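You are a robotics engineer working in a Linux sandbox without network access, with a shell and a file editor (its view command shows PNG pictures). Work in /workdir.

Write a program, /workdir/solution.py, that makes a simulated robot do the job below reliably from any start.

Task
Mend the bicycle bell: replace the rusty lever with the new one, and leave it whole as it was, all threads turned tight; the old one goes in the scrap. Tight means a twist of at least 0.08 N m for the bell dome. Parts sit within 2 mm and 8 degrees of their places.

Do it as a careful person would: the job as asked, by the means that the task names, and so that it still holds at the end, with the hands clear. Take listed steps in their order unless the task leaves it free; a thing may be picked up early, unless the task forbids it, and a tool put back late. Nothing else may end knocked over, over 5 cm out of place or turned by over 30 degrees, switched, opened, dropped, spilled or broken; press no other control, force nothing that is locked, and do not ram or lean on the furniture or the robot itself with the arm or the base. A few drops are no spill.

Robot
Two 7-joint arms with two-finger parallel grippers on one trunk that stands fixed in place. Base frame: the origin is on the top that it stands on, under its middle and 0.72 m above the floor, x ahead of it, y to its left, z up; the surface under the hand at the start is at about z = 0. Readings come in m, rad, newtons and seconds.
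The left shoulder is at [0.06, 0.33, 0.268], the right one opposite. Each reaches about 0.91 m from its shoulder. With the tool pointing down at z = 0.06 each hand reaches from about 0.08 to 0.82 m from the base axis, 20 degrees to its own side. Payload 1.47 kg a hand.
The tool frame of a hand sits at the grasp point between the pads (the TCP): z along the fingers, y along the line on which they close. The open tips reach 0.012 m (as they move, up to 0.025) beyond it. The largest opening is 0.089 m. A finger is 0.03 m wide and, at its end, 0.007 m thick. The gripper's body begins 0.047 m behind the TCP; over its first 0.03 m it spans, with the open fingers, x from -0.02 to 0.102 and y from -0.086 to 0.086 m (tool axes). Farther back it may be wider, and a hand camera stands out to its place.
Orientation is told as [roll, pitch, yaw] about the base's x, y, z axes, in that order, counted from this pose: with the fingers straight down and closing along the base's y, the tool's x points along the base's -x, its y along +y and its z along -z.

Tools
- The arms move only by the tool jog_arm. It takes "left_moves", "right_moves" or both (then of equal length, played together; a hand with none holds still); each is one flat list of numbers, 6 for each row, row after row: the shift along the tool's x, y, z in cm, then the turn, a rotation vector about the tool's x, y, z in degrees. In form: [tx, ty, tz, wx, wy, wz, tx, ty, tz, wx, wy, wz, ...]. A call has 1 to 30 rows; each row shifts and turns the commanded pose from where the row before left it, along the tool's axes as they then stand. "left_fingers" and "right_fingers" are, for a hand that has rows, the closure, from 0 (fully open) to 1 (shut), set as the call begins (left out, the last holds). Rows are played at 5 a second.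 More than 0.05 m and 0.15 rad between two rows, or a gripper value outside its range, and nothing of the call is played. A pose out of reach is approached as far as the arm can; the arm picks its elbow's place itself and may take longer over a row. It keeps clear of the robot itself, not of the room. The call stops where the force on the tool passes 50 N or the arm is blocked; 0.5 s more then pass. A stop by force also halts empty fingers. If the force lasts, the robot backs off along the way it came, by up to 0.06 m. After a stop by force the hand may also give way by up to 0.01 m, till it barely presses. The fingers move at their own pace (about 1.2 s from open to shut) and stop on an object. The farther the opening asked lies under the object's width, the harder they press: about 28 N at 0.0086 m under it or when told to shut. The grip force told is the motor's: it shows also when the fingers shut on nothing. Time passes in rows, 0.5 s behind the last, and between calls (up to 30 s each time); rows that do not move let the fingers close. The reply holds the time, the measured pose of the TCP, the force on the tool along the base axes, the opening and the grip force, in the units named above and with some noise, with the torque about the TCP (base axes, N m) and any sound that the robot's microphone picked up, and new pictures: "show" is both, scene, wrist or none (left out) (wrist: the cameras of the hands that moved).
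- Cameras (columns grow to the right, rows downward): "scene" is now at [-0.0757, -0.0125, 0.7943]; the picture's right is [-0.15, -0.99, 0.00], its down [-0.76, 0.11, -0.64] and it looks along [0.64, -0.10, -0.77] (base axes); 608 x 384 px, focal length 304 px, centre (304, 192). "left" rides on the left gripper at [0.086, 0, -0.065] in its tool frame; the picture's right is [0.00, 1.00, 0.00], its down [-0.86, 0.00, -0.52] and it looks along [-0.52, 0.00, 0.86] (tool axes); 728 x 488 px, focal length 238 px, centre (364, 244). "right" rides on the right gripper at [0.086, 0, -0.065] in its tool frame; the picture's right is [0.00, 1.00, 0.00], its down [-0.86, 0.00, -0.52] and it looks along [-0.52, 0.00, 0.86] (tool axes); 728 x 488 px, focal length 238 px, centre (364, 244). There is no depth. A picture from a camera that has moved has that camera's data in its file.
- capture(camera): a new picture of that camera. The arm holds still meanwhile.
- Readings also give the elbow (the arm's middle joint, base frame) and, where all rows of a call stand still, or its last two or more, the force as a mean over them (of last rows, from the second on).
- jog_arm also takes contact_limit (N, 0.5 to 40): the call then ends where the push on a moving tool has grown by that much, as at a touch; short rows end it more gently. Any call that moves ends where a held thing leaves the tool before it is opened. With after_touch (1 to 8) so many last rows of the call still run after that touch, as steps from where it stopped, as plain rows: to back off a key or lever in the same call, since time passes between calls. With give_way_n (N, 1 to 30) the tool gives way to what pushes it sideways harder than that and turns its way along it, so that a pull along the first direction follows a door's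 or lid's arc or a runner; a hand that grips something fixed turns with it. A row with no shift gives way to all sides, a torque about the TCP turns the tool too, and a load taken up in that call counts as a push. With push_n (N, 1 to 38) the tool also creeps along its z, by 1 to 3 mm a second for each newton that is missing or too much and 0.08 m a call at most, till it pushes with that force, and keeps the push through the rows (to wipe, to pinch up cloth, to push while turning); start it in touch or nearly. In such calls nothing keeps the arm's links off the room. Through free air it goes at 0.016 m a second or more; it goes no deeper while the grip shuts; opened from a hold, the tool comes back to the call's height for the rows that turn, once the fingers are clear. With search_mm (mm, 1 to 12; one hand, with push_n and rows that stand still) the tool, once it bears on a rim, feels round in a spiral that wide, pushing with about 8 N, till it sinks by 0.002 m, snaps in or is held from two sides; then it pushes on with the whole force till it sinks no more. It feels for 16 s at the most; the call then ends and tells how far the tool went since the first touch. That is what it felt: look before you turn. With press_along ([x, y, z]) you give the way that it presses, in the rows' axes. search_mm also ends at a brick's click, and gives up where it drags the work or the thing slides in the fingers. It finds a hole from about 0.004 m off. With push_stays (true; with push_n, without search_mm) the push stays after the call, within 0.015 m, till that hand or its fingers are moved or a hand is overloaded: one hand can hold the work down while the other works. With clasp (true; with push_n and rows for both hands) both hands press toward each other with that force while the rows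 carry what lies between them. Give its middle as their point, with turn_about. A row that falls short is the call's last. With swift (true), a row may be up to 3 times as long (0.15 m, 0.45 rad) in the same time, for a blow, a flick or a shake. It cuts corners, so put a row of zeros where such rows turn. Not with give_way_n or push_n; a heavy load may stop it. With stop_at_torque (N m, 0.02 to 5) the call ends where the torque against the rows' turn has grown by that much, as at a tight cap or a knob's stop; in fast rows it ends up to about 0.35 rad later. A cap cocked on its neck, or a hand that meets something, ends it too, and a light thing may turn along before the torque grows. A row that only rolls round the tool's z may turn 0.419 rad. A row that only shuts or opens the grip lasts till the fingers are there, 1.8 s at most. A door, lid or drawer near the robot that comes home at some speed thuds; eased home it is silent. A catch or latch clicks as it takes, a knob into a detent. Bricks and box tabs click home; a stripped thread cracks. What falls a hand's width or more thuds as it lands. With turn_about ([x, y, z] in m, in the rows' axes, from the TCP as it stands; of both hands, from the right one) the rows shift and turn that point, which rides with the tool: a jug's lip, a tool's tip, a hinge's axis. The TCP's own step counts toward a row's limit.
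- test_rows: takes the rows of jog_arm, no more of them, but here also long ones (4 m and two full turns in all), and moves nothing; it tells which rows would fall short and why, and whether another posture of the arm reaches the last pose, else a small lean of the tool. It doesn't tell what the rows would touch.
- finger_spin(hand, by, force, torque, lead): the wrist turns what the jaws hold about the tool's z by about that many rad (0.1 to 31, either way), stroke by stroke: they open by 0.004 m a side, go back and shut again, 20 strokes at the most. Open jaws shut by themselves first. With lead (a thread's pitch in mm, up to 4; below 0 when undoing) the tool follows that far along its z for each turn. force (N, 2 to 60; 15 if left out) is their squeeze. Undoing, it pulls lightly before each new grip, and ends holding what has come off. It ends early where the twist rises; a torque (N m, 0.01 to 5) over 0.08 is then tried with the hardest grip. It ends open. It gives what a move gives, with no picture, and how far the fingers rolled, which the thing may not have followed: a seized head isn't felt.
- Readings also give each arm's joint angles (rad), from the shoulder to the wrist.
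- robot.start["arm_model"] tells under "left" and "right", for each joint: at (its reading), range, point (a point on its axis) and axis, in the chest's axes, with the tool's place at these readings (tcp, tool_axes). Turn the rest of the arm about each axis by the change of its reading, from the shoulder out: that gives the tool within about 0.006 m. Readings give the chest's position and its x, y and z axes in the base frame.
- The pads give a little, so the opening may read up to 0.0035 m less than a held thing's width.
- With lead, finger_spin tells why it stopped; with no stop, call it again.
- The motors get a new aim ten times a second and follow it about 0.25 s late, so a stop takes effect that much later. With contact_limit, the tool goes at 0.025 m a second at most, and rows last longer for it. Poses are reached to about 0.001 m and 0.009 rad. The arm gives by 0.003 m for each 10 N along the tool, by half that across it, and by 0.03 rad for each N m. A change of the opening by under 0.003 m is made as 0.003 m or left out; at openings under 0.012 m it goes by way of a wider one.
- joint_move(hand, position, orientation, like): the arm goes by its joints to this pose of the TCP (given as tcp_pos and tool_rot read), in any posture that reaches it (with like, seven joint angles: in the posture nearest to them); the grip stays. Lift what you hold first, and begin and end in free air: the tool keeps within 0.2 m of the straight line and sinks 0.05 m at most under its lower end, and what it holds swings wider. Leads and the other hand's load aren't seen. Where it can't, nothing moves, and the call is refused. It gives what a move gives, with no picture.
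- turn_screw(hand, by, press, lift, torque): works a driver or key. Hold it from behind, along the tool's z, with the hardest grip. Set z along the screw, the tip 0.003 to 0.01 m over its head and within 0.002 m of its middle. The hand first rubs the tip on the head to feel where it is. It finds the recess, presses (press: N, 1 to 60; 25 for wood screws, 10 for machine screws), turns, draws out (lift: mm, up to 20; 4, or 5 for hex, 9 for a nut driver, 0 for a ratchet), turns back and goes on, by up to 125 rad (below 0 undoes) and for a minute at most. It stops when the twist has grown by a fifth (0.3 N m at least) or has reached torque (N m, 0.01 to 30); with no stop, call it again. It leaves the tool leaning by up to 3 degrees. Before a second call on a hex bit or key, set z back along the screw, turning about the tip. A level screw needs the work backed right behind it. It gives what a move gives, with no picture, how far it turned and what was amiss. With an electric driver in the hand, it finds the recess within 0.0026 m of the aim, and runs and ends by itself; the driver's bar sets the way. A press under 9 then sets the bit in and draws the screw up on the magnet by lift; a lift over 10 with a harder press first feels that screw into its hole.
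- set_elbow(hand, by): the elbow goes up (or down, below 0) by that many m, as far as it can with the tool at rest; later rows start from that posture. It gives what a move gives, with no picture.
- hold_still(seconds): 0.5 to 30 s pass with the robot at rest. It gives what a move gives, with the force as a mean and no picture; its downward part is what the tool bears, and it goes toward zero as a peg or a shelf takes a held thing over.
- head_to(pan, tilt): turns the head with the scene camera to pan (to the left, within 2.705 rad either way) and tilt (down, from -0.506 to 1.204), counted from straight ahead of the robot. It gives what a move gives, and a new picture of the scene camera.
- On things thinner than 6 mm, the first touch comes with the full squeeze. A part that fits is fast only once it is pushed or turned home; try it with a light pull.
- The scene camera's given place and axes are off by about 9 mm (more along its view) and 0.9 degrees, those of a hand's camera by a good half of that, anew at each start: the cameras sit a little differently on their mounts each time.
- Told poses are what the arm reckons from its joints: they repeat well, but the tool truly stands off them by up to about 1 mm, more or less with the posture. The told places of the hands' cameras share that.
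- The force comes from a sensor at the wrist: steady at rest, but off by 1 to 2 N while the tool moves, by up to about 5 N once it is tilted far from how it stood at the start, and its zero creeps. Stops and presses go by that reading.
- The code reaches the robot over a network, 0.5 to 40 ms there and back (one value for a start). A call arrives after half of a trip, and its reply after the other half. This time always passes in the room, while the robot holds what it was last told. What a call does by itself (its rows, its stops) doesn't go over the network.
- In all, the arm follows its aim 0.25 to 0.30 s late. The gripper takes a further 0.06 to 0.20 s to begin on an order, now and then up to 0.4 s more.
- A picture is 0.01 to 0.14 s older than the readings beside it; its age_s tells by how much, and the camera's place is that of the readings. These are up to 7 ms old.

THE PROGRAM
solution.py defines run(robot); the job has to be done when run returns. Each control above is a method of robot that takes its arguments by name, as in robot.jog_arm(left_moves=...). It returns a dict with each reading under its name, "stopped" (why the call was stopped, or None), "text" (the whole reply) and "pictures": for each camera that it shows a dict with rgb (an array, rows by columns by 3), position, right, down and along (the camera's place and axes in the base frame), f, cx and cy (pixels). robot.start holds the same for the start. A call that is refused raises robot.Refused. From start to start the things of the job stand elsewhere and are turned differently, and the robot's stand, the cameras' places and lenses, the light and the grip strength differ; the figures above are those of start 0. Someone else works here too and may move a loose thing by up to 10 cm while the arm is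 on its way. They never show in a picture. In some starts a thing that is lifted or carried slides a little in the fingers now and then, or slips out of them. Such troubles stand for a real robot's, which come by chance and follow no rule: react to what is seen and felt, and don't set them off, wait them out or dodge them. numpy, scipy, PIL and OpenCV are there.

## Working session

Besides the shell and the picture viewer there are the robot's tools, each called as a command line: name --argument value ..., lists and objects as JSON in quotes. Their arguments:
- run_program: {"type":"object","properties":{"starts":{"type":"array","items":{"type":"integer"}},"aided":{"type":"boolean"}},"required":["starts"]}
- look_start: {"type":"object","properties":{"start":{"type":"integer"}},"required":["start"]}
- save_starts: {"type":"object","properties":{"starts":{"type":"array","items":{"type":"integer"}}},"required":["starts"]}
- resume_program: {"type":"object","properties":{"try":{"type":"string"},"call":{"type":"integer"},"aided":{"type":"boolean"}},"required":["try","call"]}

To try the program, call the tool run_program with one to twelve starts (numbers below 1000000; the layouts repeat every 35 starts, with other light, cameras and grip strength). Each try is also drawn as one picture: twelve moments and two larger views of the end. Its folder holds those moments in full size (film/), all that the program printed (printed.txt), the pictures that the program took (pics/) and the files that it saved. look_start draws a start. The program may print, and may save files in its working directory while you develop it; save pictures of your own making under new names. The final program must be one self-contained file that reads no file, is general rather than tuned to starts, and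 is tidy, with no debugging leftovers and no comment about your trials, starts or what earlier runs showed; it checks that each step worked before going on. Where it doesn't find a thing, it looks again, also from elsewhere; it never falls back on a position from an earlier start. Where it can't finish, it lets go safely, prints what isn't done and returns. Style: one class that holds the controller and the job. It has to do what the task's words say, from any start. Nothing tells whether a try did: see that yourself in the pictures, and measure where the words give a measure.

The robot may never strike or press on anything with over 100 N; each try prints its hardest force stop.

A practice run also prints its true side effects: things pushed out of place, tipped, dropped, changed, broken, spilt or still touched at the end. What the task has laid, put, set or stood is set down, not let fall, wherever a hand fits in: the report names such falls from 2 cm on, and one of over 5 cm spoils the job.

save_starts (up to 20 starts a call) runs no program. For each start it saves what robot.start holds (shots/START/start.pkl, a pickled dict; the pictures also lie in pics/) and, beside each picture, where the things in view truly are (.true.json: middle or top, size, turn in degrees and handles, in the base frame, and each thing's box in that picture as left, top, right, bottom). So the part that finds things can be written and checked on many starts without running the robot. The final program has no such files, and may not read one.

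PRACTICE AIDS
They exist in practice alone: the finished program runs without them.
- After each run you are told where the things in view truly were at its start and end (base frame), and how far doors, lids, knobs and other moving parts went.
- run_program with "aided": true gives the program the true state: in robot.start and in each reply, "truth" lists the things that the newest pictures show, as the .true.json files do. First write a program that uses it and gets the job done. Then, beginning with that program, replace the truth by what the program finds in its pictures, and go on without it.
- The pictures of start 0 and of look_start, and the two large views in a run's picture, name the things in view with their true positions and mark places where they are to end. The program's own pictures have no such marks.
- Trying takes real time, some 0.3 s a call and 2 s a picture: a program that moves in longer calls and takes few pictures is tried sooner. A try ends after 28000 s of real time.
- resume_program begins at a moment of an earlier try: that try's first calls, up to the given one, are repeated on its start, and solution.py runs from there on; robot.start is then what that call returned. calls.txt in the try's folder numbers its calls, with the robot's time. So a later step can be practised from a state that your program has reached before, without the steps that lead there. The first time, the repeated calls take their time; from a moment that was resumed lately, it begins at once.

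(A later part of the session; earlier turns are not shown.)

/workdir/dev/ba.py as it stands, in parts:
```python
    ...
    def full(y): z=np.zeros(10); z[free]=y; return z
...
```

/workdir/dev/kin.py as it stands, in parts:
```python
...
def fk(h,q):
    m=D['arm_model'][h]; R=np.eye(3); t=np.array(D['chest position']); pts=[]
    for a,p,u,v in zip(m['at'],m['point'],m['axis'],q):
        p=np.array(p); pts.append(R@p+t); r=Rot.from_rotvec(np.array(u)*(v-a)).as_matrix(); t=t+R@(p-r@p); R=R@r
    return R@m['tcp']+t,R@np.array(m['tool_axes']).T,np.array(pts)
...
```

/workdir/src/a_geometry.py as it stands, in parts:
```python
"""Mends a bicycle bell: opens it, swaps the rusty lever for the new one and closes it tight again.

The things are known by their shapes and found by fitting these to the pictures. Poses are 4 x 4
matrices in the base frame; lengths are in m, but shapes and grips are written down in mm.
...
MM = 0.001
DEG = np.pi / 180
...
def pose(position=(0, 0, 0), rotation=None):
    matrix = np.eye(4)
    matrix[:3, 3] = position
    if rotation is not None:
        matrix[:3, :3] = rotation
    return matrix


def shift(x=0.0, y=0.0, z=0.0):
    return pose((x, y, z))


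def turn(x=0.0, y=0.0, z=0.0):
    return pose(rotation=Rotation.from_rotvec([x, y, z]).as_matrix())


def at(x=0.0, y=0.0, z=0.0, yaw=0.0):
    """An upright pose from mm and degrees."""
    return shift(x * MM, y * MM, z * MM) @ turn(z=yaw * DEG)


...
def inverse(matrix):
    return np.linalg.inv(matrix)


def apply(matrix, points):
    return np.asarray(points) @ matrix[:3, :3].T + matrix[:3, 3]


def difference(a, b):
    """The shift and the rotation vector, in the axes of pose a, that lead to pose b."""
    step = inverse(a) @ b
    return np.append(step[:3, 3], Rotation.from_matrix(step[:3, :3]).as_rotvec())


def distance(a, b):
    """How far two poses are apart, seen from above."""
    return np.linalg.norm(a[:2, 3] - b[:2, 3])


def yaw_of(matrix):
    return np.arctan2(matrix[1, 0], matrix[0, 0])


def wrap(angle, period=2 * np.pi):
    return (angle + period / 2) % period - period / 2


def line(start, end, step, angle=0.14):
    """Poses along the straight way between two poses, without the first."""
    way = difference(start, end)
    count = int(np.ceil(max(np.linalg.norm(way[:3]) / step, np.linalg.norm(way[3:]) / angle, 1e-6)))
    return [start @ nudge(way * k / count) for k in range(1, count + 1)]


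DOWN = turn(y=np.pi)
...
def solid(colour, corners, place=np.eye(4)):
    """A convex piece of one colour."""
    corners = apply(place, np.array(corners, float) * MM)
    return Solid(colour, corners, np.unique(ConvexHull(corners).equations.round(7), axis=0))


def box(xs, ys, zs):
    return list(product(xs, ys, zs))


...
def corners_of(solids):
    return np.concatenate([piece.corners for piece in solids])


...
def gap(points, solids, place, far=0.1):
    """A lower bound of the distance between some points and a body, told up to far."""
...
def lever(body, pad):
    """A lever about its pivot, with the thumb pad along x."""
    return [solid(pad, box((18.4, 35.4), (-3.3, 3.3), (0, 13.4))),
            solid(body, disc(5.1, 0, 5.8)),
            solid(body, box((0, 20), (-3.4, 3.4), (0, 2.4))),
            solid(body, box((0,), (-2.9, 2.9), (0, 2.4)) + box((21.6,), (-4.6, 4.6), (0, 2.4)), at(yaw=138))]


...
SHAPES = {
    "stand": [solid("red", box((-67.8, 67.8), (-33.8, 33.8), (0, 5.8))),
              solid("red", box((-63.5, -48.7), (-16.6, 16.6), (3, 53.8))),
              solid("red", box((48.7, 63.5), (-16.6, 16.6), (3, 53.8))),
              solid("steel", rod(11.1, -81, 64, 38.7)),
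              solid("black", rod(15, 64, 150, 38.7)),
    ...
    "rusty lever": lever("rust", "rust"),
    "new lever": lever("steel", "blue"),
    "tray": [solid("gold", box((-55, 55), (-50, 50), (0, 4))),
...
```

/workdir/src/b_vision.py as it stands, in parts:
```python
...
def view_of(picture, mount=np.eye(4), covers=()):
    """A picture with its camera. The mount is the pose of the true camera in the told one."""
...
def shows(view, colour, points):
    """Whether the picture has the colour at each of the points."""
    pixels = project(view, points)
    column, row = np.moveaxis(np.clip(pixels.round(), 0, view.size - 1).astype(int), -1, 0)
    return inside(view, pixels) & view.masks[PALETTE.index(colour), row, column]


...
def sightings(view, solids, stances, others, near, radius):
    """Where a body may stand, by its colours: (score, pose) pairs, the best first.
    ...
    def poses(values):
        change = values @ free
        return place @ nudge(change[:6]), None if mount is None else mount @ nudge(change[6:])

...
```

View /workdir/view/a.png

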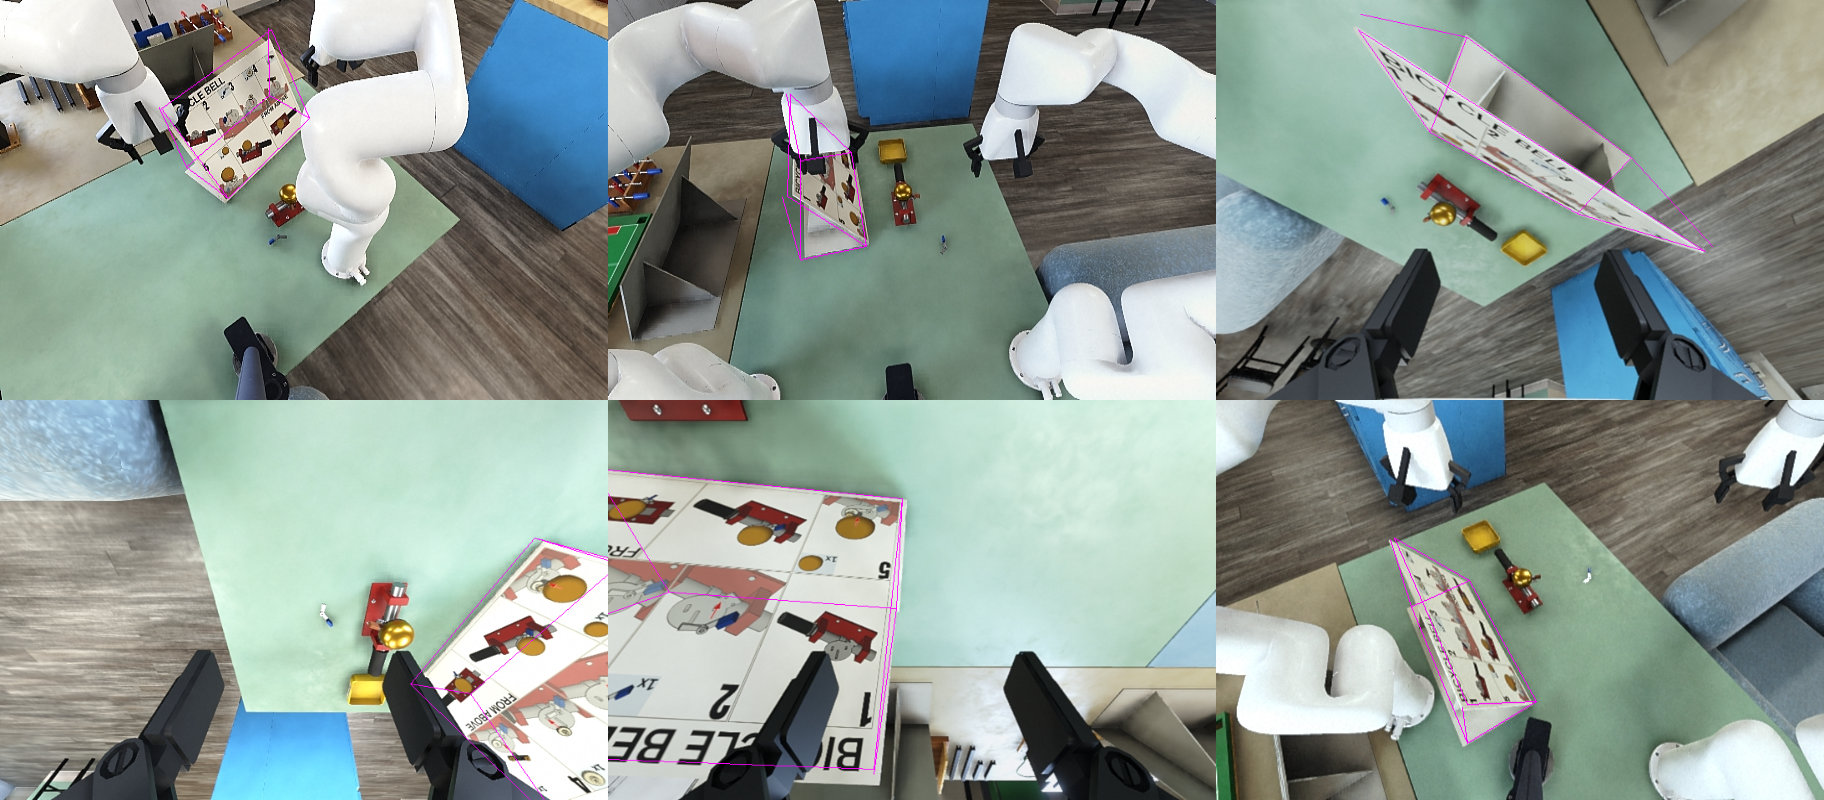

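```bash
cd /workdir
cat > src/c_robot.py <<'E'


# ---------------------------------------------------------------- the table top

CELL = 0.01
CELLS = np.stack(np.meshgrid(np.arange(-0.2, 1.1, CELL), np.arange(-1, 1, CELL), indexing="ij"), -1)


def find_leaflet(views, bare, level):
    """The leaflet's pose, by its footprint in the bare table and its pale face; None if it is not seen."""
    grid = np.stack(np.meshgrid(*[np.arange(-28, 29) * CELL] * 2, indexing="ij"), -1)
    face = np.array([(x, -0.097 + 0.57 * z, z) for x in np.linspace(-0.2, 0.2, 21) for z in np.linspace(0.01, 0.15, 8)])
    best, found = 0.25, None
    for yaw in np.arange(0, 360, 3) * DEG:
        x, y = np.moveaxis(grid @ turn(z=yaw)[:2, :2], -1, 0)
        front, depth = np.abs(x) < 0.21, np.abs(y + 0.047) < 0.05
        zones = (front & depth, front & (np.abs(y + 0.112) < 0.015), depth & (np.abs(np.abs(x) - 0.225) < 0.015))
        under, before, beside = (cv2.filter2D(bare.astype(np.float32), -1, zone / zone.sum()) for zone in zones)
        scores = (1 - under) ** 2 * before * (0.5 + beside) / 1.5
        place = shift(*CELLS[np.unravel_index(scores.argmax(), scores.shape)], level) @ turn(z=yaw)
        score = scores.max() * np.any([shows(view, "cream", apply(place, face)) for view in views], 0).mean()
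        if score > best:
            best, found = score, place
    return found


# ---------------------------------------------------------------- the robot's shape

HANDS = ("left", "right")
WIDEST = 0.089
FINGER = 15 * MM
UPPER_ARM, FOREARM, WRIST_BACK, WRIST_SIDE = 0.298, 0.351, 0.247, 0.076
MIX = np.array([np.prod(box((1 - a, a), (1 - b, b), (1 - c, c)), axis=1)
                for a, b, c in product(np.linspace(0, 1, 6), repeat=3)])


def tip_reach(opening):
    """How far the fingertips stand out beyond the TCP."""
    return np.interp(opening, [0, 0.008, 0.02, 0.04, 0.058, 0.07, WIDEST],
                     [24.6, 25.5, 25.7, 24.6, 21.9, 19.1, 12.6]) * MM


def finger_corners(opening, slack=0.0):
    """The eight corners, in mm and tool axes, of each finger and of its linkage."""
    half, tip, side = opening / 2 / MM - slack, tip_reach(opening) / MM + slack, FINGER / MM + slack
    finger = ((half, half + 7 + 2 * slack, tip), (half, half + 14 + 2 * slack, tip - 45))
    linkage = ((half, half + 22, tip - 45), (0, 55 + 0.7 * half, -70))
    return [[(x, sign * y, z) for x in (-side, side) for inner, outer, z in levels for y in (inner, outer)]
            for levels in (finger, linkage) for sign in (-1, 1)]


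def hand_points(opening):
    """Points that fill the fingers, the gripper's body and its camera, in tool axes."""
    rest = [box((-40, 40), (-70, 70), (-70, -170)), box((20, 102), (-45, 45), (-47, -100))]
    return np.concatenate([MIX @ corners for corners in finger_corners(opening) + rest]) * MM


def arm_points(shoulder, tool):
    """Points along an arm with its elbow up, from the shoulder to the gripper; None beyond its reach."""
    back = tool[:3, 3] - WRIST_BACK * tool[:3, 2]
    outward = (back - shoulder) * [1, 1, 0]
    outward -= (outward @ tool[:3, 2]) * tool[:3, 2]
    wrist = back - WRIST_SIDE * outward / np.linalg.norm(outward)
    length = np.linalg.norm(wrist - shoulder)
    if not 0.14 < length < 0.635:
        return None
    along = (wrist - shoulder) / length
    upward = np.array([0, 0, 1]) - along[2] * along
    share = (UPPER_ARM ** 2 + length ** 2 - FOREARM ** 2) / (2 * length)
    elbow = shoulder + share * along + np.sqrt(UPPER_ARM ** 2 - share ** 2) * upward / np.linalg.norm(upward)
    joints = [shoulder, elbow, wrist, back, (back + tool[:3, 3]) / 2]
    return np.concatenate([np.linspace(a, b, 8) for a, b in zip(joints, joints[1:])])


def to_polar(shoulder, tool):
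    """A tool pose as radius, azimuth and height about a shoulder, twist, and lean about two level axes.

    The twist runs from 0 to a full turn, as the last joint does, which cannot pass 0.
    """
    x, y = tool[:2, 3] - shoulder[:2]
    azimuth = np.arctan2(y, x)
    local = turn(z=-azimuth) @ tool @ DOWN
    axis = np.cross([0, 0, 1], local[:3, 2])
    lean = axis / np.sinc(np.arccos(np.clip(local[2, 2], -1, 1)) / np.pi)
    return np.array([np.hypot(x, y), azimuth, tool[2, 3], yaw_of(turn(*-lean) @ local) % (2 * np.pi), *lean[:2]])


def from_polar(shoulder, radius, azimuth, height, twist, *lean):
    return shift(*shoulder[:2], height) @ turn(z=azimuth) @ shift(radius) @ turn(*lean) @ turn(z=twist) @ DOWN


# ---------------------------------------------------------------- the parts of the bell

# seat: its pose in the stand; tips: where the fingertips take it; width: the opening that holds it;
# pin: how high over its seat it meets its pin; period: the turn after which it looks the same.
Part = namedtuple("Part", "seat tips width pin period")
Grip = namedtuple("Grip", "tool width opening")

LEVER = Part(at(yaw=-111.5) @ at(19.15, 0, 66), at(30, 0, 4.3), 7 * MM, 7.2 * MM, 360 * DEG)
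PARTS = {"dome": Part(at(z=71.3, yaw=-111.5), at(z=2.8), 57 * MM, 6 * MM, 0),
         "striker": Part(at(z=66), at(-6, 0, 11.3, 180), 10.8 * MM, 24.9 * MM, 180 * DEG),
         "gear": Part(at(15.2, -3.07, 66, 168.6), at(-4, 0, 4), 19.6 * MM, 10.4 * MM, 0),
         "rusty lever": LEVER,
         "new lever": LEVER}
DOME_TOP = 96.6 * MM
LIFT = 0.035
HOVER = 0.06
HIGH = 0.33
STROKE = 45 * DEG
TIGHT = 0.14


def grip_at(tips, width, yaw=0.0, pitch=0.0, roll=0.0, play=11 * MM):
    """A grip whose fingertips stay at their height however the tool leans. Angles are in degrees."""
    pitch, roll = pitch * DEG, roll * DEG
    rise = FINGER * abs(np.sin(pitch)) + ((width + play) / 2 + 7 * MM) * abs(np.sin(roll))
    aside = 0.6 * FINGER * np.sign(pitch) * (abs(pitch) > 10 * DEG)
    tool = tips @ turn(z=yaw * DEG) @ shift(z=rise) @ DOWN @ shift(aside) @ turn(x=roll) @ turn(y=pitch)
    return Grip(tool @ shift(z=-tip_reach(width)), width, width + play)


def fitting_grips(name):
    """The grips, in a part's axes, with which it goes in and out of the bell; the best first."""
    part = PARTS[name]
    return [grip_at(part.tips, part.width, yaw, pitch) for yaw in (0, 180) for pitch in (0, -6, 6)]


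def other_grips(name):
    """Further grips that will do to fetch a part from an awkward place; the best first."""
    part = PARTS[name]
    if part is LEVER:
        ways = [(at(27, 0, 3), 7 * MM, yaw) for yaw in (0, 180)] + [(at(27, 0, 4), 17 * MM, yaw) for yaw in (90, 270)]
    else:
        ways = [(at(z=part.tips[2, 3] / MM), part.width, yaw) for yaw in range(0, 360, 180 if part.period else 30)]
    leans = ((0, 0), (15, 0), (-15, 0), (30, 0), (-30, 0), (0, 12), (0, -12), (45, 0), (-45, 0))
    return [grip_at(tips, width, yaw, *lean) for lean in leans for tips, width, yaw in ways]
E
cat > src/d_job.py <<'E'


# ---------------------------------------------------------------- the robot at work

class BellMender:
    """The controller and the job. A step that does not work raises RuntimeError."""

    def __init__(self, robot):
        self.robot = robot
        self.state = robot.start
        self.hand = self.main_hand = "right"
        chest = pose(self.state["chest position"], np.array(self.state["chest axes"]).T)
        self.model = self.state["arm_model"]
        self.shoulders = {hand: apply(chest, self.model[hand]["point"][1]) for hand in HANDS}
        self.aims = {hand: self.tool(hand) for hand in HANDS}
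        self.mounts = {}
        self.places = {}
        self.seats = {}
        self.seated = set()
        self.load = self.held = self.grip = None
        self.bare = np.zeros(CELLS.shape[:2], bool)
        self.level = 0.0
        self.strokes = 0
        self.dome_touch = 0.0

    # ------------------------------------------------------------ readings

    def tool(self, hand=None):
        hand = hand or self.hand
        rotation = Rotation.from_euler("xyz", self.state[f"{hand}_tool_rot"]).as_matrix()
        return pose(self.state[f"{hand}_tcp_pos"], rotation) @ DOWN

    def width(self):
        return self.state[f"{self.hand}_grip_width"]

    def twist(self):
        return self.state[f"{self.hand}_ft_torque"][2]

    def polar(self, tool):
        return to_polar(self.shoulders[self.hand], tool)

    def look(self):
        """A new picture of the working hand's camera."""
        picture = self.robot.capture(camera=self.hand)["pictures"][self.hand]
        fingers = [solid("black", corners) for corners in finger_corners(self.width(), slack=1.0)]
        return view_of(picture, self.mounts.get(self.hand, np.eye(4)), [(fingers, self.tool())])

    def bodies(self, without=None):
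        return [(SHAPES[name], place) for name, place in self.places.items() if name not in (without, "leaflet")]

    # ------------------------------------------------------------ moving

    def rows(self, poses):
        steps = [difference(a, b) for a, b in zip([self.aims[self.hand], *poses], poses)]
        return {f"{self.hand}_moves": (np.array(steps) * np.repeat([100, 1 / DEG], 3)).ravel().tolist()}

    def play(self, poses, opening=None, **options):
        """Takes the tool through the poses. Tells whether the robot stopped on the way."""
        if opening is not None:
            options[f"{self.hand}_fingers"] = float(np.clip(1 - opening / WIDEST, 0, 1))
        for first in range(0, len(poses), 30):
            chunk = poses[first:first + 30]
            self.state = self.robot.jog_arm(**self.rows(chunk), **options)
            astray = np.linalg.norm(self.tool()[:3, 3] - chunk[-1][:3, 3]) > 2.5 * MM
            self.aims[self.hand] = self.tool() if self.state["stopped"] or astray or "push_n" in options else chunk[-1]
            if self.state["stopped"]:
                break
        if self.load and self.width() < self.grip.width / 2:
            raise RuntimeError(f"the {self.load} slipped out of the fingers")
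        return bool(self.state["stopped"])

    def stay(self, rows, **options):
        return self.play([self.aims[self.hand]] * rows, **options)

    def slide(self, target, step=0.02, **options):
        return self.play(line(self.aims[self.hand], target, step), **options)

    def rise(self, height, step=0.02):
        self.slide(shift(z=height) @ self.aims[self.hand], step)

    def follow(self, path, opening=None):
        if self.play(path, opening) or np.linalg.norm(self.tool()[:3, 3] - path[-1][:3, 3]) > 0.01:
            raise RuntimeError("the hand did not get to where it was sent")

    def touch_down(self, target, early=4 * MM, late=3 * MM):
        """Goes straight down to a pose, the last of the way by feel. Tells how far over it the tool met something."""
        if not self.slide(shift(z=early) @ target, 5 * MM, contact_limit=4):
            self.slide(shift(z=-late) @ target, 1 * MM, contact_limit=2)
        return self.tool()[2, 3] - target[2, 3]

    def clear(self, poses, opening, without=None):
        """Whether the arm reaches all the poses while it, the hand and its load keep off the known things."""
        arms = [arm_points(self.shoulders[self.hand], tool) for tool in poses]
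        if any(arm is None for arm in arms):
            return False
        points = hand_points(opening)
        if self.load:
            points = np.concatenate([points, apply(self.held, corners_of(SHAPES[self.load]))])
        points, arms = np.concatenate([apply(tool, points) for tool in poses]), np.concatenate(arms)
        for name, place in self.places.items():
            margin = 15 * MM if name == "leaflet" else 3 * MM
            solids = SHAPES[name] + POST * (name == "stand")
            if name != without and (gap(points, solids, place, margin) < margin or gap(arms, solids, place, 0.07) < 0.07):
                return False
        return True

    def route(self, target, opening=None, then=None, without=None):
        """A free way to a pose (up, round the shoulder, and down), or None.

        then is a pose to which the tool must be able to go on in a straight line; the thing named by
        without does not count as in the way there.
        """
        opening = self.width() if opening is None else opening
        start, end = self.polar(self.aims[self.hand]), self.polar(target)
        onward = [] if then is None else line(target, then, 0.02)
        if not (15 * DEG < end[3] < 345 * DEG and self.clear([target], opening)
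                and self.clear([target, *onward], opening, without)):
            return None
        lowest = max(start[2], end[2])
        for height in [lowest, *np.arange(lowest + 0.03, HIGH + 0.05, 0.04)]:
            first, last = (np.r_[place[:2], height, place[3:]] for place in (start, end))
            change = np.abs(last - first)
            shifts = np.hypot(change[0], change[1] * max(start[0], end[0])) / 0.03
            turns = (abs(last[1] + last[3] - first[1] - first[3]) + np.hypot(*change[4:])) / 0.13
            across = [from_polar(self.shoulders[self.hand], *place)
                      for place in np.linspace(first, last, int(max(shifts, turns)) + 2)]
            onto = across[1:] + line(across[-1], target, 0.03)
            if self.clear(onto, opening):
                path = line(self.aims[self.hand], across[0], 0.03) + onto
                probe = path[::len(path) // 24 + 1] + [target, *onward[-1:]]
                return path if "every row is in reach" in self.robot.test_rows(**self.rows(probe))["text"] else None
        return None

    def go(self, target, opening=None):
        """Travels to a pose, if there is a way."""
        path = self.route(target, opening)
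        if path:
            self.follow(path, opening)
        return bool(path)

    def swing(self, radius, azimuth, twist):
        """Goes by the joints, high over everything, to a posture with the elbow up."""
        self.rise(max(HIGH + 0.03 - self.tool()[2, 3], 0), 0.03)
        target = from_polar(self.shoulders[self.hand], radius, azimuth, HIGH + 0.03, twist)
        sign = np.sign(self.model[self.hand]["axis"][0][2])
        self.state = self.robot.joint_move(
            hand=self.hand, position=target[:3, 3].tolist(), orientation=[0.0, 0.0, float(wrap(azimuth + twist))],
            like=[float(sign * azimuth), -0.4, 0.0, 1.9, 0.0, 1.5, float(sign * (np.pi - twist))])
        self.aims[self.hand] = target

    def stand_aside(self, hand):
        self.hand = hand
        self.swing(0.38, np.sign(self.shoulders[hand][1]) * 65 * DEG, np.pi)

    def use(self, hand):
        """Takes the other arm out of the way and brings this one over the bell."""
        self.stand_aside(HANDS[hand == "left"])
        self.hand = hand
        radius, azimuth = self.polar(self.places["stand"])[:2]
        self.swing(np.clip(radius, 0.25, 0.52), azimuth, 45 * DEG)

    # ------------------------------------------------------------ finding things

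    def look_round(self, place, height, twists=(45, 135, 225, 315)):
        """Pictures from over a place, with the hand turned all ways."""
        radius, azimuth = self.polar(place)[:2]
        radius = np.clip(radius, 0.21, 0.68 if height < 0.2 else 0.52)
        if self.polar(self.tool())[3] > np.pi:
            twists = twists[::-1]
        for twist in twists:
            if self.go(from_polar(self.shoulders[self.hand], radius, azimuth, self.level + height, twist * DEG), WIDEST):
                yield self.look()

    def look_with_head(self):
        """Pictures of the whole table, with both arms out of the way."""
        for hand in HANDS:
            self.stand_aside(hand)
        for pan in (0.0, -0.8, 0.8):
            self.state = self.robot.head_to(pan=pan, tilt=0.95)
            yield view_of(self.state["pictures"]["scene"])

    def spot_bell(self, views):
        """The score and the pose of what looks most like the bell on its stand."""
        stances = [shift(z=self.level) @ at(yaw=yaw) for yaw in range(0, 360, 10)]
        found = [pair for view in views for pair in sightings(view, SHAPES["bell"], stances, [], np.zeros(2), 1.0)]
        return max(found, key=lambda pair: pair[0], default=(0.0, None))

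    def find_bell(self):
        """Finds the bell and brings the nearer hand over it. Returns that hand's pictures of all around."""
        score, place = self.spot_bell(view_of(picture) for picture in self.robot.start["pictures"].values())
        for _ in range(3):
            if score < 0.3:
                score, place = self.spot_bell(self.look_with_head())
            if place is None:
                continue
            self.places["stand"] = place
            self.main_hand = min(HANDS, key=lambda hand: distance(pose(self.shoulders[hand]), place))
            self.use(self.main_hand)
            views = list(self.look_round(place, HIGH))
            score, place = self.spot_bell(views)
            if score < 0.45:
                score = 0.0
            elif distance(place, self.places["stand"]) < 0.06:
                self.places["stand"] = place
                return views
        raise RuntimeError("the bell was not found")

    def calibrate(self, views, spread):
        """Fits the stand's pose and the mount of the hand's camera to pictures of the bell from several sides."""
        shape = SHAPES["bell" if "dome" in self.seated else "stand"]
        others = [(SHAPES[name], self.places[name]) for name in self.seated - {"dome"}]
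        place, share, self.mounts[self.hand] = fit(views, shape, self.places["stand"], spread, others,
                                                   self.mounts.get(self.hand, np.eye(4)), (10, 6, 3, 2, 2))
        if share < 0.35:
            raise RuntimeError("the stand does not look as it should")
        return place

    def set_stand(self, place):
        self.places["stand"], self.level = place, place[2, 3]
        self.seats = {name: place @ part.seat for name, part in PARTS.items()}
        self.places.update({name: self.seats[name] for name in self.seated})

    def feel_dome(self):
        """The height of the dome's top, by a touch of the shut fingers."""
        for grip in fitting_grips("dome"):
            top = self.seats["dome"] @ shift(z=DOME_TOP - PARTS["dome"].seat[2, 3] + tip_reach(0))
            target = top @ pose(rotation=grip.tool[:3, :3])
            if self.go(shift(z=0.02) @ target, 0.0):
                self.stay(4)
                height = self.touch_down(target, 6 * MM, 6 * MM)
                touched = self.state["stopped"]
                self.rise(0.02)
                if touched and abs(height) < 6 * MM:
                    return self.level + DOME_TOP + height
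        raise RuntimeError("the dome was not felt where it was seen")

    def survey(self):
        """Measures the bell, and finds the free table, the leaflet, the tray and the new lever."""
        views = self.find_bell()
        self.seated = set(PARTS) - {"new lever"}
        self.set_stand(self.places["stand"])
        self.set_stand(self.calibrate(views, (10, 10, 1, 0, 0, 6)))
        cells = np.dstack([CELLS, np.full(CELLS.shape[:2], self.level)])
        self.bare = np.any([shows(view, "table", cells) for view in views], 0)
        leaflet = find_leaflet(views, self.bare, self.level)
        if leaflet is not None:
            self.places["leaflet"] = leaflet
        close = list(self.look_round(self.places["stand"], 0.145))
        self.set_stand(self.calibrate(views + close, (3, 3, 1, 0, 0, 2)))
        self.set_stand(shift(z=self.feel_dome() - self.level - DOME_TOP) @ self.places["stand"])
        self.set_stand(self.calibrate(views + close, (3, 3, 0, 0, 0, 2)))
        self.dome_touch = self.level + DOME_TOP
        for name in ("tray", "new lever"):
            if not self.locate(name, views + close):
                self.search(name)

    def locate(self, name, views):
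        """Looks for a loose thing in some pictures and notes its place. Tells whether it was found."""
        solids, others, last = SHAPES[name], self.bodies(name), self.places.get(name)
        period = PARTS[name].period if name in PARTS else 180 * DEG
        spread = (6, 6, 0, 0, 0, 10 if period else 0)
        yaws = np.arange(0, 360, 10 if period else 360)
        stances = [shift(z=self.level) @ turn(z=0 if last is None else yaw_of(last)) @ at(yaw=yaw) for yaw in yaws]
        best, place = 0.0, None
        if last is not None:
            place, best, _ = fit(views[-1:], solids, last, spread, others)
        if best < 0.7:
            found = [(score, guess, view) for view in views
                     for score, guess in sightings(view, solids, stances, others, self.places["stand"][:2, 3], 0.6)]
            for score, guess, view in sorted(found, key=lambda item: -item[0])[:3]:
                guess, share, _ = fit([view], solids, guess, spread, others)
                if score > 0.3 and share > best:
                    best, place = share, guess
        if best < 0.5:
            return False
        if period and last is not None:
            turned = yaw_of(place) - yaw_of(last)
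            place = place @ turn(z=wrap(turned, period) - turned)
        self.places[name] = place
        return True

    def search(self, name):
        """Looks for a thing from over its last place, from over the bell and from all round that."""
        stand = self.places["stand"]
        stations = [(self.places.get(name, stand), 0.16), (stand, HIGH)]
        stations += [(stand @ at(yaw=yaw) @ shift(0.2), HIGH) for yaw in (270, 180, 90, 0)]
        for place, height in stations:
            if any(self.locate(name, [view]) for view in self.look_round(place, height)):
                return
        raise RuntimeError(f"the {name} was not found")

    def measure_load(self, view):
        """Finds how the load sits in the fingers. Tells whether it was seen there."""
        place, share, _ = fit([view], SHAPES[self.load], self.tool() @ self.held, (3, 0.5, 1, 1, 3, 2),
                              self.bodies(), reaches=(8, 4, 2, 2))
        if share > 0.4:
            self.held = inverse(self.tool()) @ place
        return share > 0.4

    # ------------------------------------------------------------ taking and putting down

    def close_on(self, name, grip, target):
        """Goes down over a part and grips it."""
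        blocked = self.slide(target, 5 * MM, contact_limit=4, opening=grip.opening)
        if blocked and self.tool()[2, 3] > target[2, 3] + 1.5 * MM:
            raise RuntimeError(f"the fingers met something on their way to the {name}")
        self.stay(4, opening=max(grip.width - 10 * MM, 0))
        if abs(self.width() - grip.width) > 3 * MM:
            raise RuntimeError(f"the fingers did not close on the {name}")

    def take_up(self, name, grip):
        """Notes the gripped part as the load, centred between the fingers."""
        self.load, self.grip = name, grip
        self.held = inverse(self.tool()) @ self.places.pop(name)
        self.held[1, 3] = inverse(grip.tool)[1, 3]
        self.seated.discard(name)

    def let_go(self):
        """Opens the fingers, notes where the load stays, and draws the hand back."""
        name, self.load = self.load, None
        self.places[name] = self.tool() @ self.held
        self.stay(4, opening=self.grip.opening)
        self.rise(0.01, 5 * MM)
        self.rise(HOVER - 0.01)

    def fits_bell(self, name, tool):
        """Whether the main hand can work at a part's seat with this grip."""
        shoulder, target = self.shoulders[self.main_hand], self.seats[name] @ tool
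        spare = 20 * DEG + STROKE * (name == "dome")
        return arm_points(shoulder, target) is not None and spare < to_polar(shoulder, target)[3] < 2 * np.pi - spare

    def good_grips(self, name):
        return [grip for grip in fitting_grips(name) if self.fits_bell(name, grip.tool)]

    def hover_over(self, name, grips):
        """Goes over a loose part with the first of the grips that has a way to it; None if none has."""
        for grip in grips:
            target = self.places[name] @ grip.tool
            path = self.route(shift(z=HOVER) @ target, grip.opening, target, name)
            if path:
                self.follow(path, grip.opening)
                return grip
        return None

    def pick(self, name, grips):
        """Picks a loose part off the table. Tells False if none of the grips gets at it."""
        for _ in range(5):
            grip = self.hover_over(name, grips)
            if grip is None:
                return False
            before = self.places[name]
            if not self.locate(name, [self.look()]):
                self.search(name)
                continue
            change = difference(before, self.places[name])
            if np.linalg.norm(change[:3]) < 0.01 and abs(change[5]) < 10 * DEG:
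                target = self.places[name] @ grip.tool
                self.slide(shift(z=0.03) @ target)
                self.close_on(name, grip, target)
                self.take_up(name, grip)
                self.rise(HOVER)
                return True
        raise RuntimeError(f"the {name} was not where it had been seen")

    def free_spots(self):
        """Places on the bare table with room around them, the handiest first."""
        room = cv2.distanceTransform(self.bare.astype(np.uint8), cv2.DIST_L2, 5) * CELL
        spots = CELLS[room > 0.06]
        for name, place in self.places.items():
            spots = spots[np.linalg.norm(spots - place[:2, 3], axis=1) > (0.14 if name == "tray" else 0.085)]
        cost = np.linalg.norm(spots - self.places["stand"][:2, 3], axis=1)
        for hand in {self.hand, self.main_hand}:
            radius = np.linalg.norm(spots - self.shoulders[hand][:2], axis=1)
            cost += 3 * np.abs(radius - np.clip(radius, 0.28, 0.62))
        return [shift(*spot, self.level) for spot in spots[np.argsort(cost)]]

    def lay_down(self):
        """Sets the load down on a free spot, turned so that the main hand can fit it into the bell from there."""
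        name, shoulder = self.load, self.shoulders[self.main_hand]
        yaw, good = yaw_of(self.tool() @ self.held), self.good_grips(name)[0].tool
        for spot, turned in product(self.free_spots()[:200:5], (0, 45, -45, 90, -90, 135, -135, 180)):
            place = spot @ turn(z=yaw + turned * DEG)
            if not 40 * DEG < to_polar(shoulder, place @ good)[3] < 320 * DEG:
                continue
            target = place @ inverse(self.held)
            path = self.route(shift(z=HOVER) @ target, then=target)
            if not path:
                continue
            self.follow(path)
            self.measure_load(self.look())
            target = place @ inverse(self.held)
            self.slide(shift(z=0.03) @ target)
            height = self.touch_down(target, 5 * MM, 6 * MM)
            if height < 5 * MM:
                self.let_go()
                self.places[name] = place
                return
            self.rise(HOVER)
            self.bare[np.linalg.norm(CELLS - spot[:2, 3], axis=-1) < 0.03] = False
            return self.lay_down()
        raise RuntimeError(f"there is no free spot for the {name}")

    def fetch(self, name):
        """Brings a part from an awkward place to a handy one, with the other arm if need be."""
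        if not self.pick(name, other_grips(name)):
            self.use(HANDS[self.main_hand == "left"])
            if self.hand not in self.mounts:
                self.calibrate(list(self.look_round(self.places["stand"], HIGH)), (0.5, 0.5, 0.5, 0, 0, 0))
            if not self.pick(name, other_grips(name)):
                raise RuntimeError(f"neither hand gets at the {name}")
        self.lay_down()
        if self.hand != self.main_hand:
            self.use(self.main_hand)

    def take(self, name):
        """Gets a part into the main hand, out of the bell or off the table."""
        if name not in self.seated:
            if not self.pick(name, self.good_grips(name)):
                self.fetch(name)
                if not self.pick(name, self.good_grips(name)):
                    raise RuntimeError(f"the hand does not get at the {name}")
            return
        grip = self.good_grips(name)[0]
        self.reach_seat(name, grip)
        target = self.places[name] @ grip.tool
        self.close_on(name, grip, target)
        if name == "dome":
            self.unscrew(grip, target)
        self.take_up(name, grip)
        if self.slide(shift(z=LIFT) @ self.aims[self.hand], 3 * MM, contact_limit=10):
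            raise RuntimeError(f"the {name} does not come off")

    def reach_seat(self, name, grip):
        """Brings the open fingers over a part in the bell, and measures how that is turned."""
        if not self.go(shift(z=HOVER) @ self.places[name] @ grip.tool, grip.opening):
            raise RuntimeError(f"the hand does not get at the {name}")
        if PARTS[name].period:
            place, share, _ = fit([self.look()], SHAPES[name], self.places[name], (0.5, 0.5, 0, 0, 0, 8), self.bodies(name))
            if share < 0.3:
                raise RuntimeError(f"the {name} is not seen in the bell")
            self.places[name] = self.seats[name] @ turn(z=difference(self.seats[name], place)[5])
        self.slide(shift(z=0.03) @ self.places[name] @ grip.tool)

    # ------------------------------------------------------------ the thread

    def stroke_pose(self, middle, angle):
        """The pose at the tool's present height that is turned about the post from the middle of a stroke."""
        axis = self.places["stand"]
        return shift(z=self.tool()[2, 3] - middle[2, 3]) @ axis @ turn(z=angle) @ inverse(axis) @ middle

    def regrip(self, grip, middle, angle):
        """Lets go of the dome, turns the hand to the start of a stroke and grips again."""
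        height = self.tool()[2, 3] - middle[2, 3]
        self.stay(4, opening=grip.opening)
        start = self.stroke_pose(middle, angle)
        start[2, 3] = middle[2, 3] + np.clip(height, 0, 3 * MM)
        self.play(line(self.aims[self.hand], start, 0.01, 0.14))
        self.stay(4, opening=grip.width - 10 * MM)
        if abs(self.width() - grip.width) > 3 * MM:
            raise RuntimeError("the fingers did not close on the dome")

    def unscrew(self, grip, middle):
        """Turns the dome stroke by stroke till a light pull lifts it."""
        for self.strokes in range(1, 41):
            self.regrip(grip, middle, -STROKE)
            self.play(line(self.aims[self.hand], self.stroke_pose(middle, STROKE), 0.01, 0.14))
            start = self.tool()
            if not self.slide(shift(z=4 * MM) @ start, 1 * MM, contact_limit=2.5):
                self.places["dome"] = self.tool() @ inverse(grip.tool)
                return
        raise RuntimeError("the dome does not come off")

    def screw_on(self):
        """Starts the held dome on its thread and turns it till it is tight."""
        grip = self.grip
        middle = self.seats["dome"] @ grip.tool
        self.load, self.places["dome"] = None, self.seats["dome"]
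        for _ in range(self.strokes + 12):
            self.regrip(grip, middle, STROKE)
            way = line(self.aims[self.hand], self.stroke_pose(middle, -STROKE), 0.01, 0.1)
            if self.play(way, push_n=3, stop_at_torque=0.07) and self.tighten(grip, middle):
                self.load = "dome"
                return
        raise RuntimeError("the dome does not get tight")

    def tighten(self, grip, middle):
        """Turns the dome on in small steps till the twist is well over what is asked. Tells whether it got there."""
        self.regrip(grip, middle, STROKE)
        rest = self.twist()
        for angle in np.arange(STROKE, -STROKE, -3 * DEG)[1:]:
            self.play([self.stroke_pose(middle, angle)] * 2)
            if self.twist() - rest > TIGHT:
                return True
        return False

    # ------------------------------------------------------------ the job

    def slip_on(self, name):
        """Lowers the load over its pin till it sits. Tells whether it does."""
        target = self.seats[name] @ inverse(self.held)
        down = (inverse(target)[:3, :3] @ [0, 0, -1]).tolist()
        self.slide(shift(z=PARTS[name].pin + 5 * MM) @ target, 5 * MM)
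        self.slide(shift(z=-1 * MM) @ target, 1 * MM, contact_limit=1.5)
        for feel in (False, False, True, False):
            height = self.tool()[2, 3] - target[2, 3]
            if feel:
                self.stay(5, push_n=5, search_mm=3, press_along=down)
            else:
                self.stay(8 + int(max(height, 0) / 1.3 / MM), push_n=4, give_way_n=1, press_along=down)
            if self.tool()[2, 3] - target[2, 3] < (4 if name == "dome" else 1.3) * MM:
                return True
        return False

    def install(self, name):
        self.take(name)
        self.measure_load(self.look())
        if not self.go(shift(z=LIFT) @ self.seats[name] @ inverse(self.held)):
            raise RuntimeError(f"the hand does not get the {name} to the bell")
        self.measure_load(self.look())
        if not self.slip_on(name):
            raise RuntimeError(f"the {name} does not go onto its pin")
        if name == "dome":
            self.screw_on()
        self.let_go()
        self.places[name] = self.seats[name]
        self.seated.add(name)

    def straighten(self, name):
        """Checks how a part in the bell is turned, and turns it to its place if it is off."""
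        grip = self.good_grips(name)[0]
        for _ in range(3):
            self.reach_seat(name, grip)
            if abs(difference(self.seats[name], self.places[name])[5]) < 3 * DEG:
                self.rise(0.03)
                return
            self.close_on(name, grip, self.places[name] @ grip.tool)
            self.take_up(name, grip)
            self.play(line(self.aims[self.hand], self.seats[name] @ grip.tool, 1 * MM, 0.03))
            self.let_go()
            self.places[name] = self.seats[name]
            self.seated.add(name)
        raise RuntimeError(f"the {name} does not stay straight")

    def set_aside(self, name):
        self.take(name)
        self.lay_down()

    def tray_poses(self):
        """Tool poses that rest the load on the tray's floor, the most upright first."""
        centre = corners_of(SHAPES[self.load]).mean(0)
        points = np.concatenate([apply(self.held, corners_of(SHAPES[self.load])), hand_points(self.grip.opening)])
        radius, azimuth = self.polar(self.places["tray"])[:2]
        twist = self.polar(self.tool())[3]
        for lean, turned in product((0, 15, 25, 35, 45, 55), (0, 45, -45, 90, -90, 135, -135, 180)):
            tool = from_polar(self.shoulders[self.hand], radius, azimuth, 0, twist + turned * DEG, 0, -lean * DEG)
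            offset = self.places["tray"][:2, 3] - apply(tool @ self.held, centre)[:2]
            yield shift(*offset, self.level + 4 * MM - apply(tool, points)[:, 2].min()) @ tool

    def scrap(self, name):
        self.take(name)
        for _ in range(4):
            ways = ((target, self.route(shift(z=HOVER) @ target, then=shift(z=6 * MM) @ target))
                    for target in self.tray_poses())
            target, path = next((way for way in ways if way[1]), (None, None))
            if not path:
                raise RuntimeError("the hand does not reach the tray")
            self.follow(path)
            before = self.places["tray"]
            if not self.locate("tray", [self.look()]):
                self.search("tray")
            elif distance(before, self.places["tray"]) < 0.012:
                self.touch_down(target, 6 * MM, 4 * MM)
                self.rise(2 * MM)
                self.let_go()
                self.look()
                return
        raise RuntimeError("the tray was not where it had been seen")

    def mend(self):
        self.survey()
        for name in ("dome", "striker", "gear"):
            self.set_aside(name)
        self.scrap("rusty lever")
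        for name in ("new lever", "gear", "striker"):
            self.install(name)
        for name in ("new lever", "striker"):
            self.straighten(name)
        self.install("dome")
        self.feel_dome()
        self.rise(0.15)


def run(robot):
    BellMender(robot).mend()
E
sed -i 's/^PINS = .*/POST = [solid("steel", disc(10, 66, 91))]/' src/a_geometry.py
cat > build.sh <<'E'
#!/bin/sh
cd /workdir; cat src/a_geometry.py src/b_vision.py src/c_robot.py src/d_job.py > solution.py
[ "$1" = dev ] && cat dev/debug.py >> solution.py
[ -n "$2" ] && cat "$2" >> solution.py
python3 -m pyflakes solution.py 2>/dev/null; python3 -c "import ast;ast.parse(open('solution.py').read())"; wc -l solution.py
E
chmod +x build.sh
cat > dev/debug.py <<'E'


# ======== dev only
import pickle, time, traceback, functools
LOG = open('log.txt', 'w', buffering=1)
G = SimpleNamespace(truth={}, n=0, calls=0, depth=0, me=None, t=0)
def log(*a): print('%4d %6.1f' % (G.calls, G.t), ' ' * G.depth, *a, file=LOG)
def P(m):
    if m is None: return 'None'
    r = Rotation.from_matrix(m[:3, :3]); tilt = np.degrees(np.arccos(np.clip(abs(m[2, 2]), -1, 1)))
    return '(%.1f %.1f %.1f y%.1f t%.1f)' % (*(m[:3, 3] * 1000), np.degrees(yaw_of(m if m[2, 2] > 0 else m @ DOWN)), tilt)
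def N(v): return '[' + ' '.join('%.1f' % x for x in np.array(v) * np.repeat([1000, 1 / DEG], 3)) + ']'
TN = {'dome': 'bell dome', 'gear': 'double gear', 'tray': 'scrap', 'stand': 'bell dome'}
def TR(name):
    t = G.truth.get(TN.get(name, name))
    return '' if t is None else 'TRUE %s y%s t%s' % (t.get('centre'), t['yaw'], t.get('tilt'))
class Spy:
    def __init__(s, r): s.r = r; s.start = r.start; s.Refused = r.Refused; s.note(r.start)
    def note(s, o):
        for t in (o.get('truth') or []) if not isinstance(o.get('truth'), dict) else o['truth'].get('things', []): G.truth[t['name']] = t
    def __getattr__(s, k):
        def f(**a):
            G.calls += 1
            try: o = getattr(s.r, k)(**a)
            except s.r.Refused as e: log('REFUSED', k, e); raise
            s.note(o); G.t = o.get('time', G.t); h = G.me.hand
            if k == 'test_rows':
                if 'every row is in reach' not in o['text']: log('  ~', o['text'][:200].replace('\n', ' '))
            elif k not in ('capture', 'head_to'):
                extra = [x for x in o['text'].split('\n') if not x.startswith(('left_', 'right_', 'time', 'chest', 'head'))]
                n = len(a.get(h + '_moves', [])) // 6
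                log('  .', h[0], k[:5], n, {x: (round(y, 2) if isinstance(y, float) else y) for x, y in a.items() if not x.endswith('moves') and x not in ('press_along', 'like', 'position', 'orientation', 'hand')} or '',
                    P(pose(o[h + '_tcp_pos'], Rotation.from_euler('xyz', o[h + '_tool_rot']).as_matrix())), 'F', np.round(o[h + '_ft_force'], 1), 'Tz', o[h + '_ft_torque'][2], 'w%.1f' % (o[h + '_grip_width'] * 1000), 'q3 %.2f' % o[h + '_joint angles'][2], (' '.join(extra))[:230])
            return o
        return f
_fit = fit
def fit(views, solids, place, spread, others=(), mount=None, **k):
    o = _fit(views, solids, place, spread, others, mount, **k)
    name = [n for n, s in SHAPES.items() if s is solids] or ['?']
    log('  fit', name[0], 'v%d' % getattr(views[-1], 'n', -1), 'share %.2f' % o[1], P(o[0]), 'moved', N(difference(place, o[0])), '' if mount is None else 'mount ' + N(difference(np.eye(4), o[2])), TR(name[0]))
    return o
_look = BellMender.look
def look(self):
    v = _look(self); v.n = G.n; G.n += 1
    cv2.imwrite('v%03d.jpg' % v.n, v.rgb[..., ::-1], [cv2.IMWRITE_JPEG_QUALITY, 97, cv2.IMWRITE_JPEG_SAMPLING_FACTOR, cv2.IMWRITE_JPEG_SAMPLING_FACTOR_444])
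    pickle.dump(dict(told=v.told, camera=v.camera, focal=v.focal, centre=v.centre, tool=self.tool(), width=self.width(), places=dict(self.places), load=self.load, held=self.held, truth=dict(G.truth), level=self.level, hand=self.hand, seated=set(self.seated)), open('v%03d.pkl' % v.n, 'wb'))
    log('  look v%d' % v.n); return v
BellMender.look = look
def traced(name):
    f = getattr(BellMender, name)
    @functools.wraps(f)
    def g(self, *a, **k):
        log(name.upper(), *[x for x in a if isinstance(x, (str, float, int))]); G.depth += 1
        try:
            o = f(self, *a, **k)
            if isinstance(o, (bool, float, np.bool_, np.floating)): log('->', name, o)
            if name == 'survey':
                for n, p in self.places.items(): log('place', n, P(p), TR(n))
            if name == 'measure_load': log('held vs grip', N(difference(inverse(self.grip.tool), self.held)))
            return o
        except RuntimeError as e: log('RAISE', name, e); raise
        finally: G.depth -= 1
    setattr(BellMender, name, g)
for _n in 'survey find_bell use feel_dome locate search measure_load close_on let_go pick lay_down fetch take reach_seat unscrew screw_on tighten slip_on install straighten set_aside scrap recover right_up look_with_head'.split():
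    if hasattr(BellMender, _n): traced(_n)
_init = BellMender.__init__
def init(self, robot): G.me = self; _init(self, robot)
BellMender.__init__ = init
_run = run
def run(robot):
    t0 = time.time()
    try: _run(Spy(robot))
    except Exception as e: log('CRASH', traceback.format_exc()); print('CRASH', repr(e))
    log('END real %.0f s cpu %.0f' % (time.time() - t0, time.process_time()))
E
./build.sh dev
```

```text
1218 solution.py
```

run_program --starts '[0]' --aided true

```text
start 0: the program ran to its end; ended at 24 s after 16 calls; force stops 0; side effects: none; picture: runs/014_start0/film.png
truly, at the start (base frame, m): new lever middle [0.392, -0.171, 0.007], turned 112.0 degrees; bell dome middle [0.55, -0.07, 0.084], turned 0.0 degrees; rusty lever middle [0.544, -0.098, 0.073], turned 0.0 degrees; bikebell scrap top [0.81, -0.06, 0.004], turned 0.0 degrees; leaflet middle [0.628, 0.165, 0.133], turned 5.0 degrees
truly, at the end (base frame, m): new lever middle [0.392, -0.171, 0.007], turned 112.0 degrees; bell dome middle [0.55, -0.07, 0.084], turned 0.0 degrees; rusty lever middle [0.544, -0.098, 0.073], turned 0.0 degrees; bikebell scrap top [0.81, -0.06, 0.004], turned 0.0 degrees; leaflet middle [0.628, 0.165, 0.133], turned 5.0 degrees; leaflet middle [0.45, 0.551, 0.133], turned 180.0 degrees; scrap middle [0.81, -0.06, 0.012], turned 0.0 degrees
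[ WARN:0@14.553] global loadsave.cpp:1063 imwrite_ Unsupported depth image for selected encoder is fallbacked to CV_8U.
CRASH TypeError('fit() takes from 4 to 6 positional arguments but 7 were given')
```

```bash
cd /workdir; wc -l src/* dev/debug.py; sed -i 's/def fit(views, solids, place, spread, others=(), mount=None, \*\*k):/def fit(views, solids, place, spread, others=(), mount=None, *a, **k):/; s/o = _fit(views, solids, place, spread, others, mount, \*\*k)/o = _fit(views, solids, place, spread, others, mount, *a, **k)/; s/v.rgb\[..., ::-1\], \[cv2/v.rgb[..., ::-1].astype("uint8"), [cv2/' dev/debug.py; ./build.sh dev
```

```text
  171 src/a_geometry.py
  243 src/b_vision.py
  136 src/c_robot.py
  594 src/d_job.py
   74 dev/debug.py
 1218 total
1218 solution.py
```

run_program --starts '[0]' --aided true

```text
start 0: the program ran to its end; ended at 543 s after 306 calls; force stops 0; side effects: none; picture: runs/015_start0/film.png
truly, at the start (base frame, m): new lever middle [0.392, -0.171, 0.007], turned 112.0 degrees; bell dome middle [0.55, -0.07, 0.084], turned 0.0 degrees; rusty lever middle [0.544, -0.098, 0.073], turned 0.0 degrees; bikebell scrap top [0.81, -0.06, 0.004], turned 0.0 degrees; leaflet middle [0.628, 0.165, 0.133], turned 5.0 degrees
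truly, at the end (base frame, m): new lever middle [0.545, -0.098, 0.073], turned 1.0 degrees; bell dome middle [0.55, -0.07, 0.084], turned -36.0 degrees; rusty lever middle [0.823, -0.068, 0.011], turned -12.0 degrees; bikebell scrap top [0.81, -0.06, 0.004], turned 0.0 degrees; leaflet middle [0.628, 0.165, 0.133], turned 5.0 degrees; leaflet middle [0.45, 0.551, 0.133], turned 180.0 degrees; scrap middle [0.81, -0.06, 0.012], turned 0.0 degrees
```

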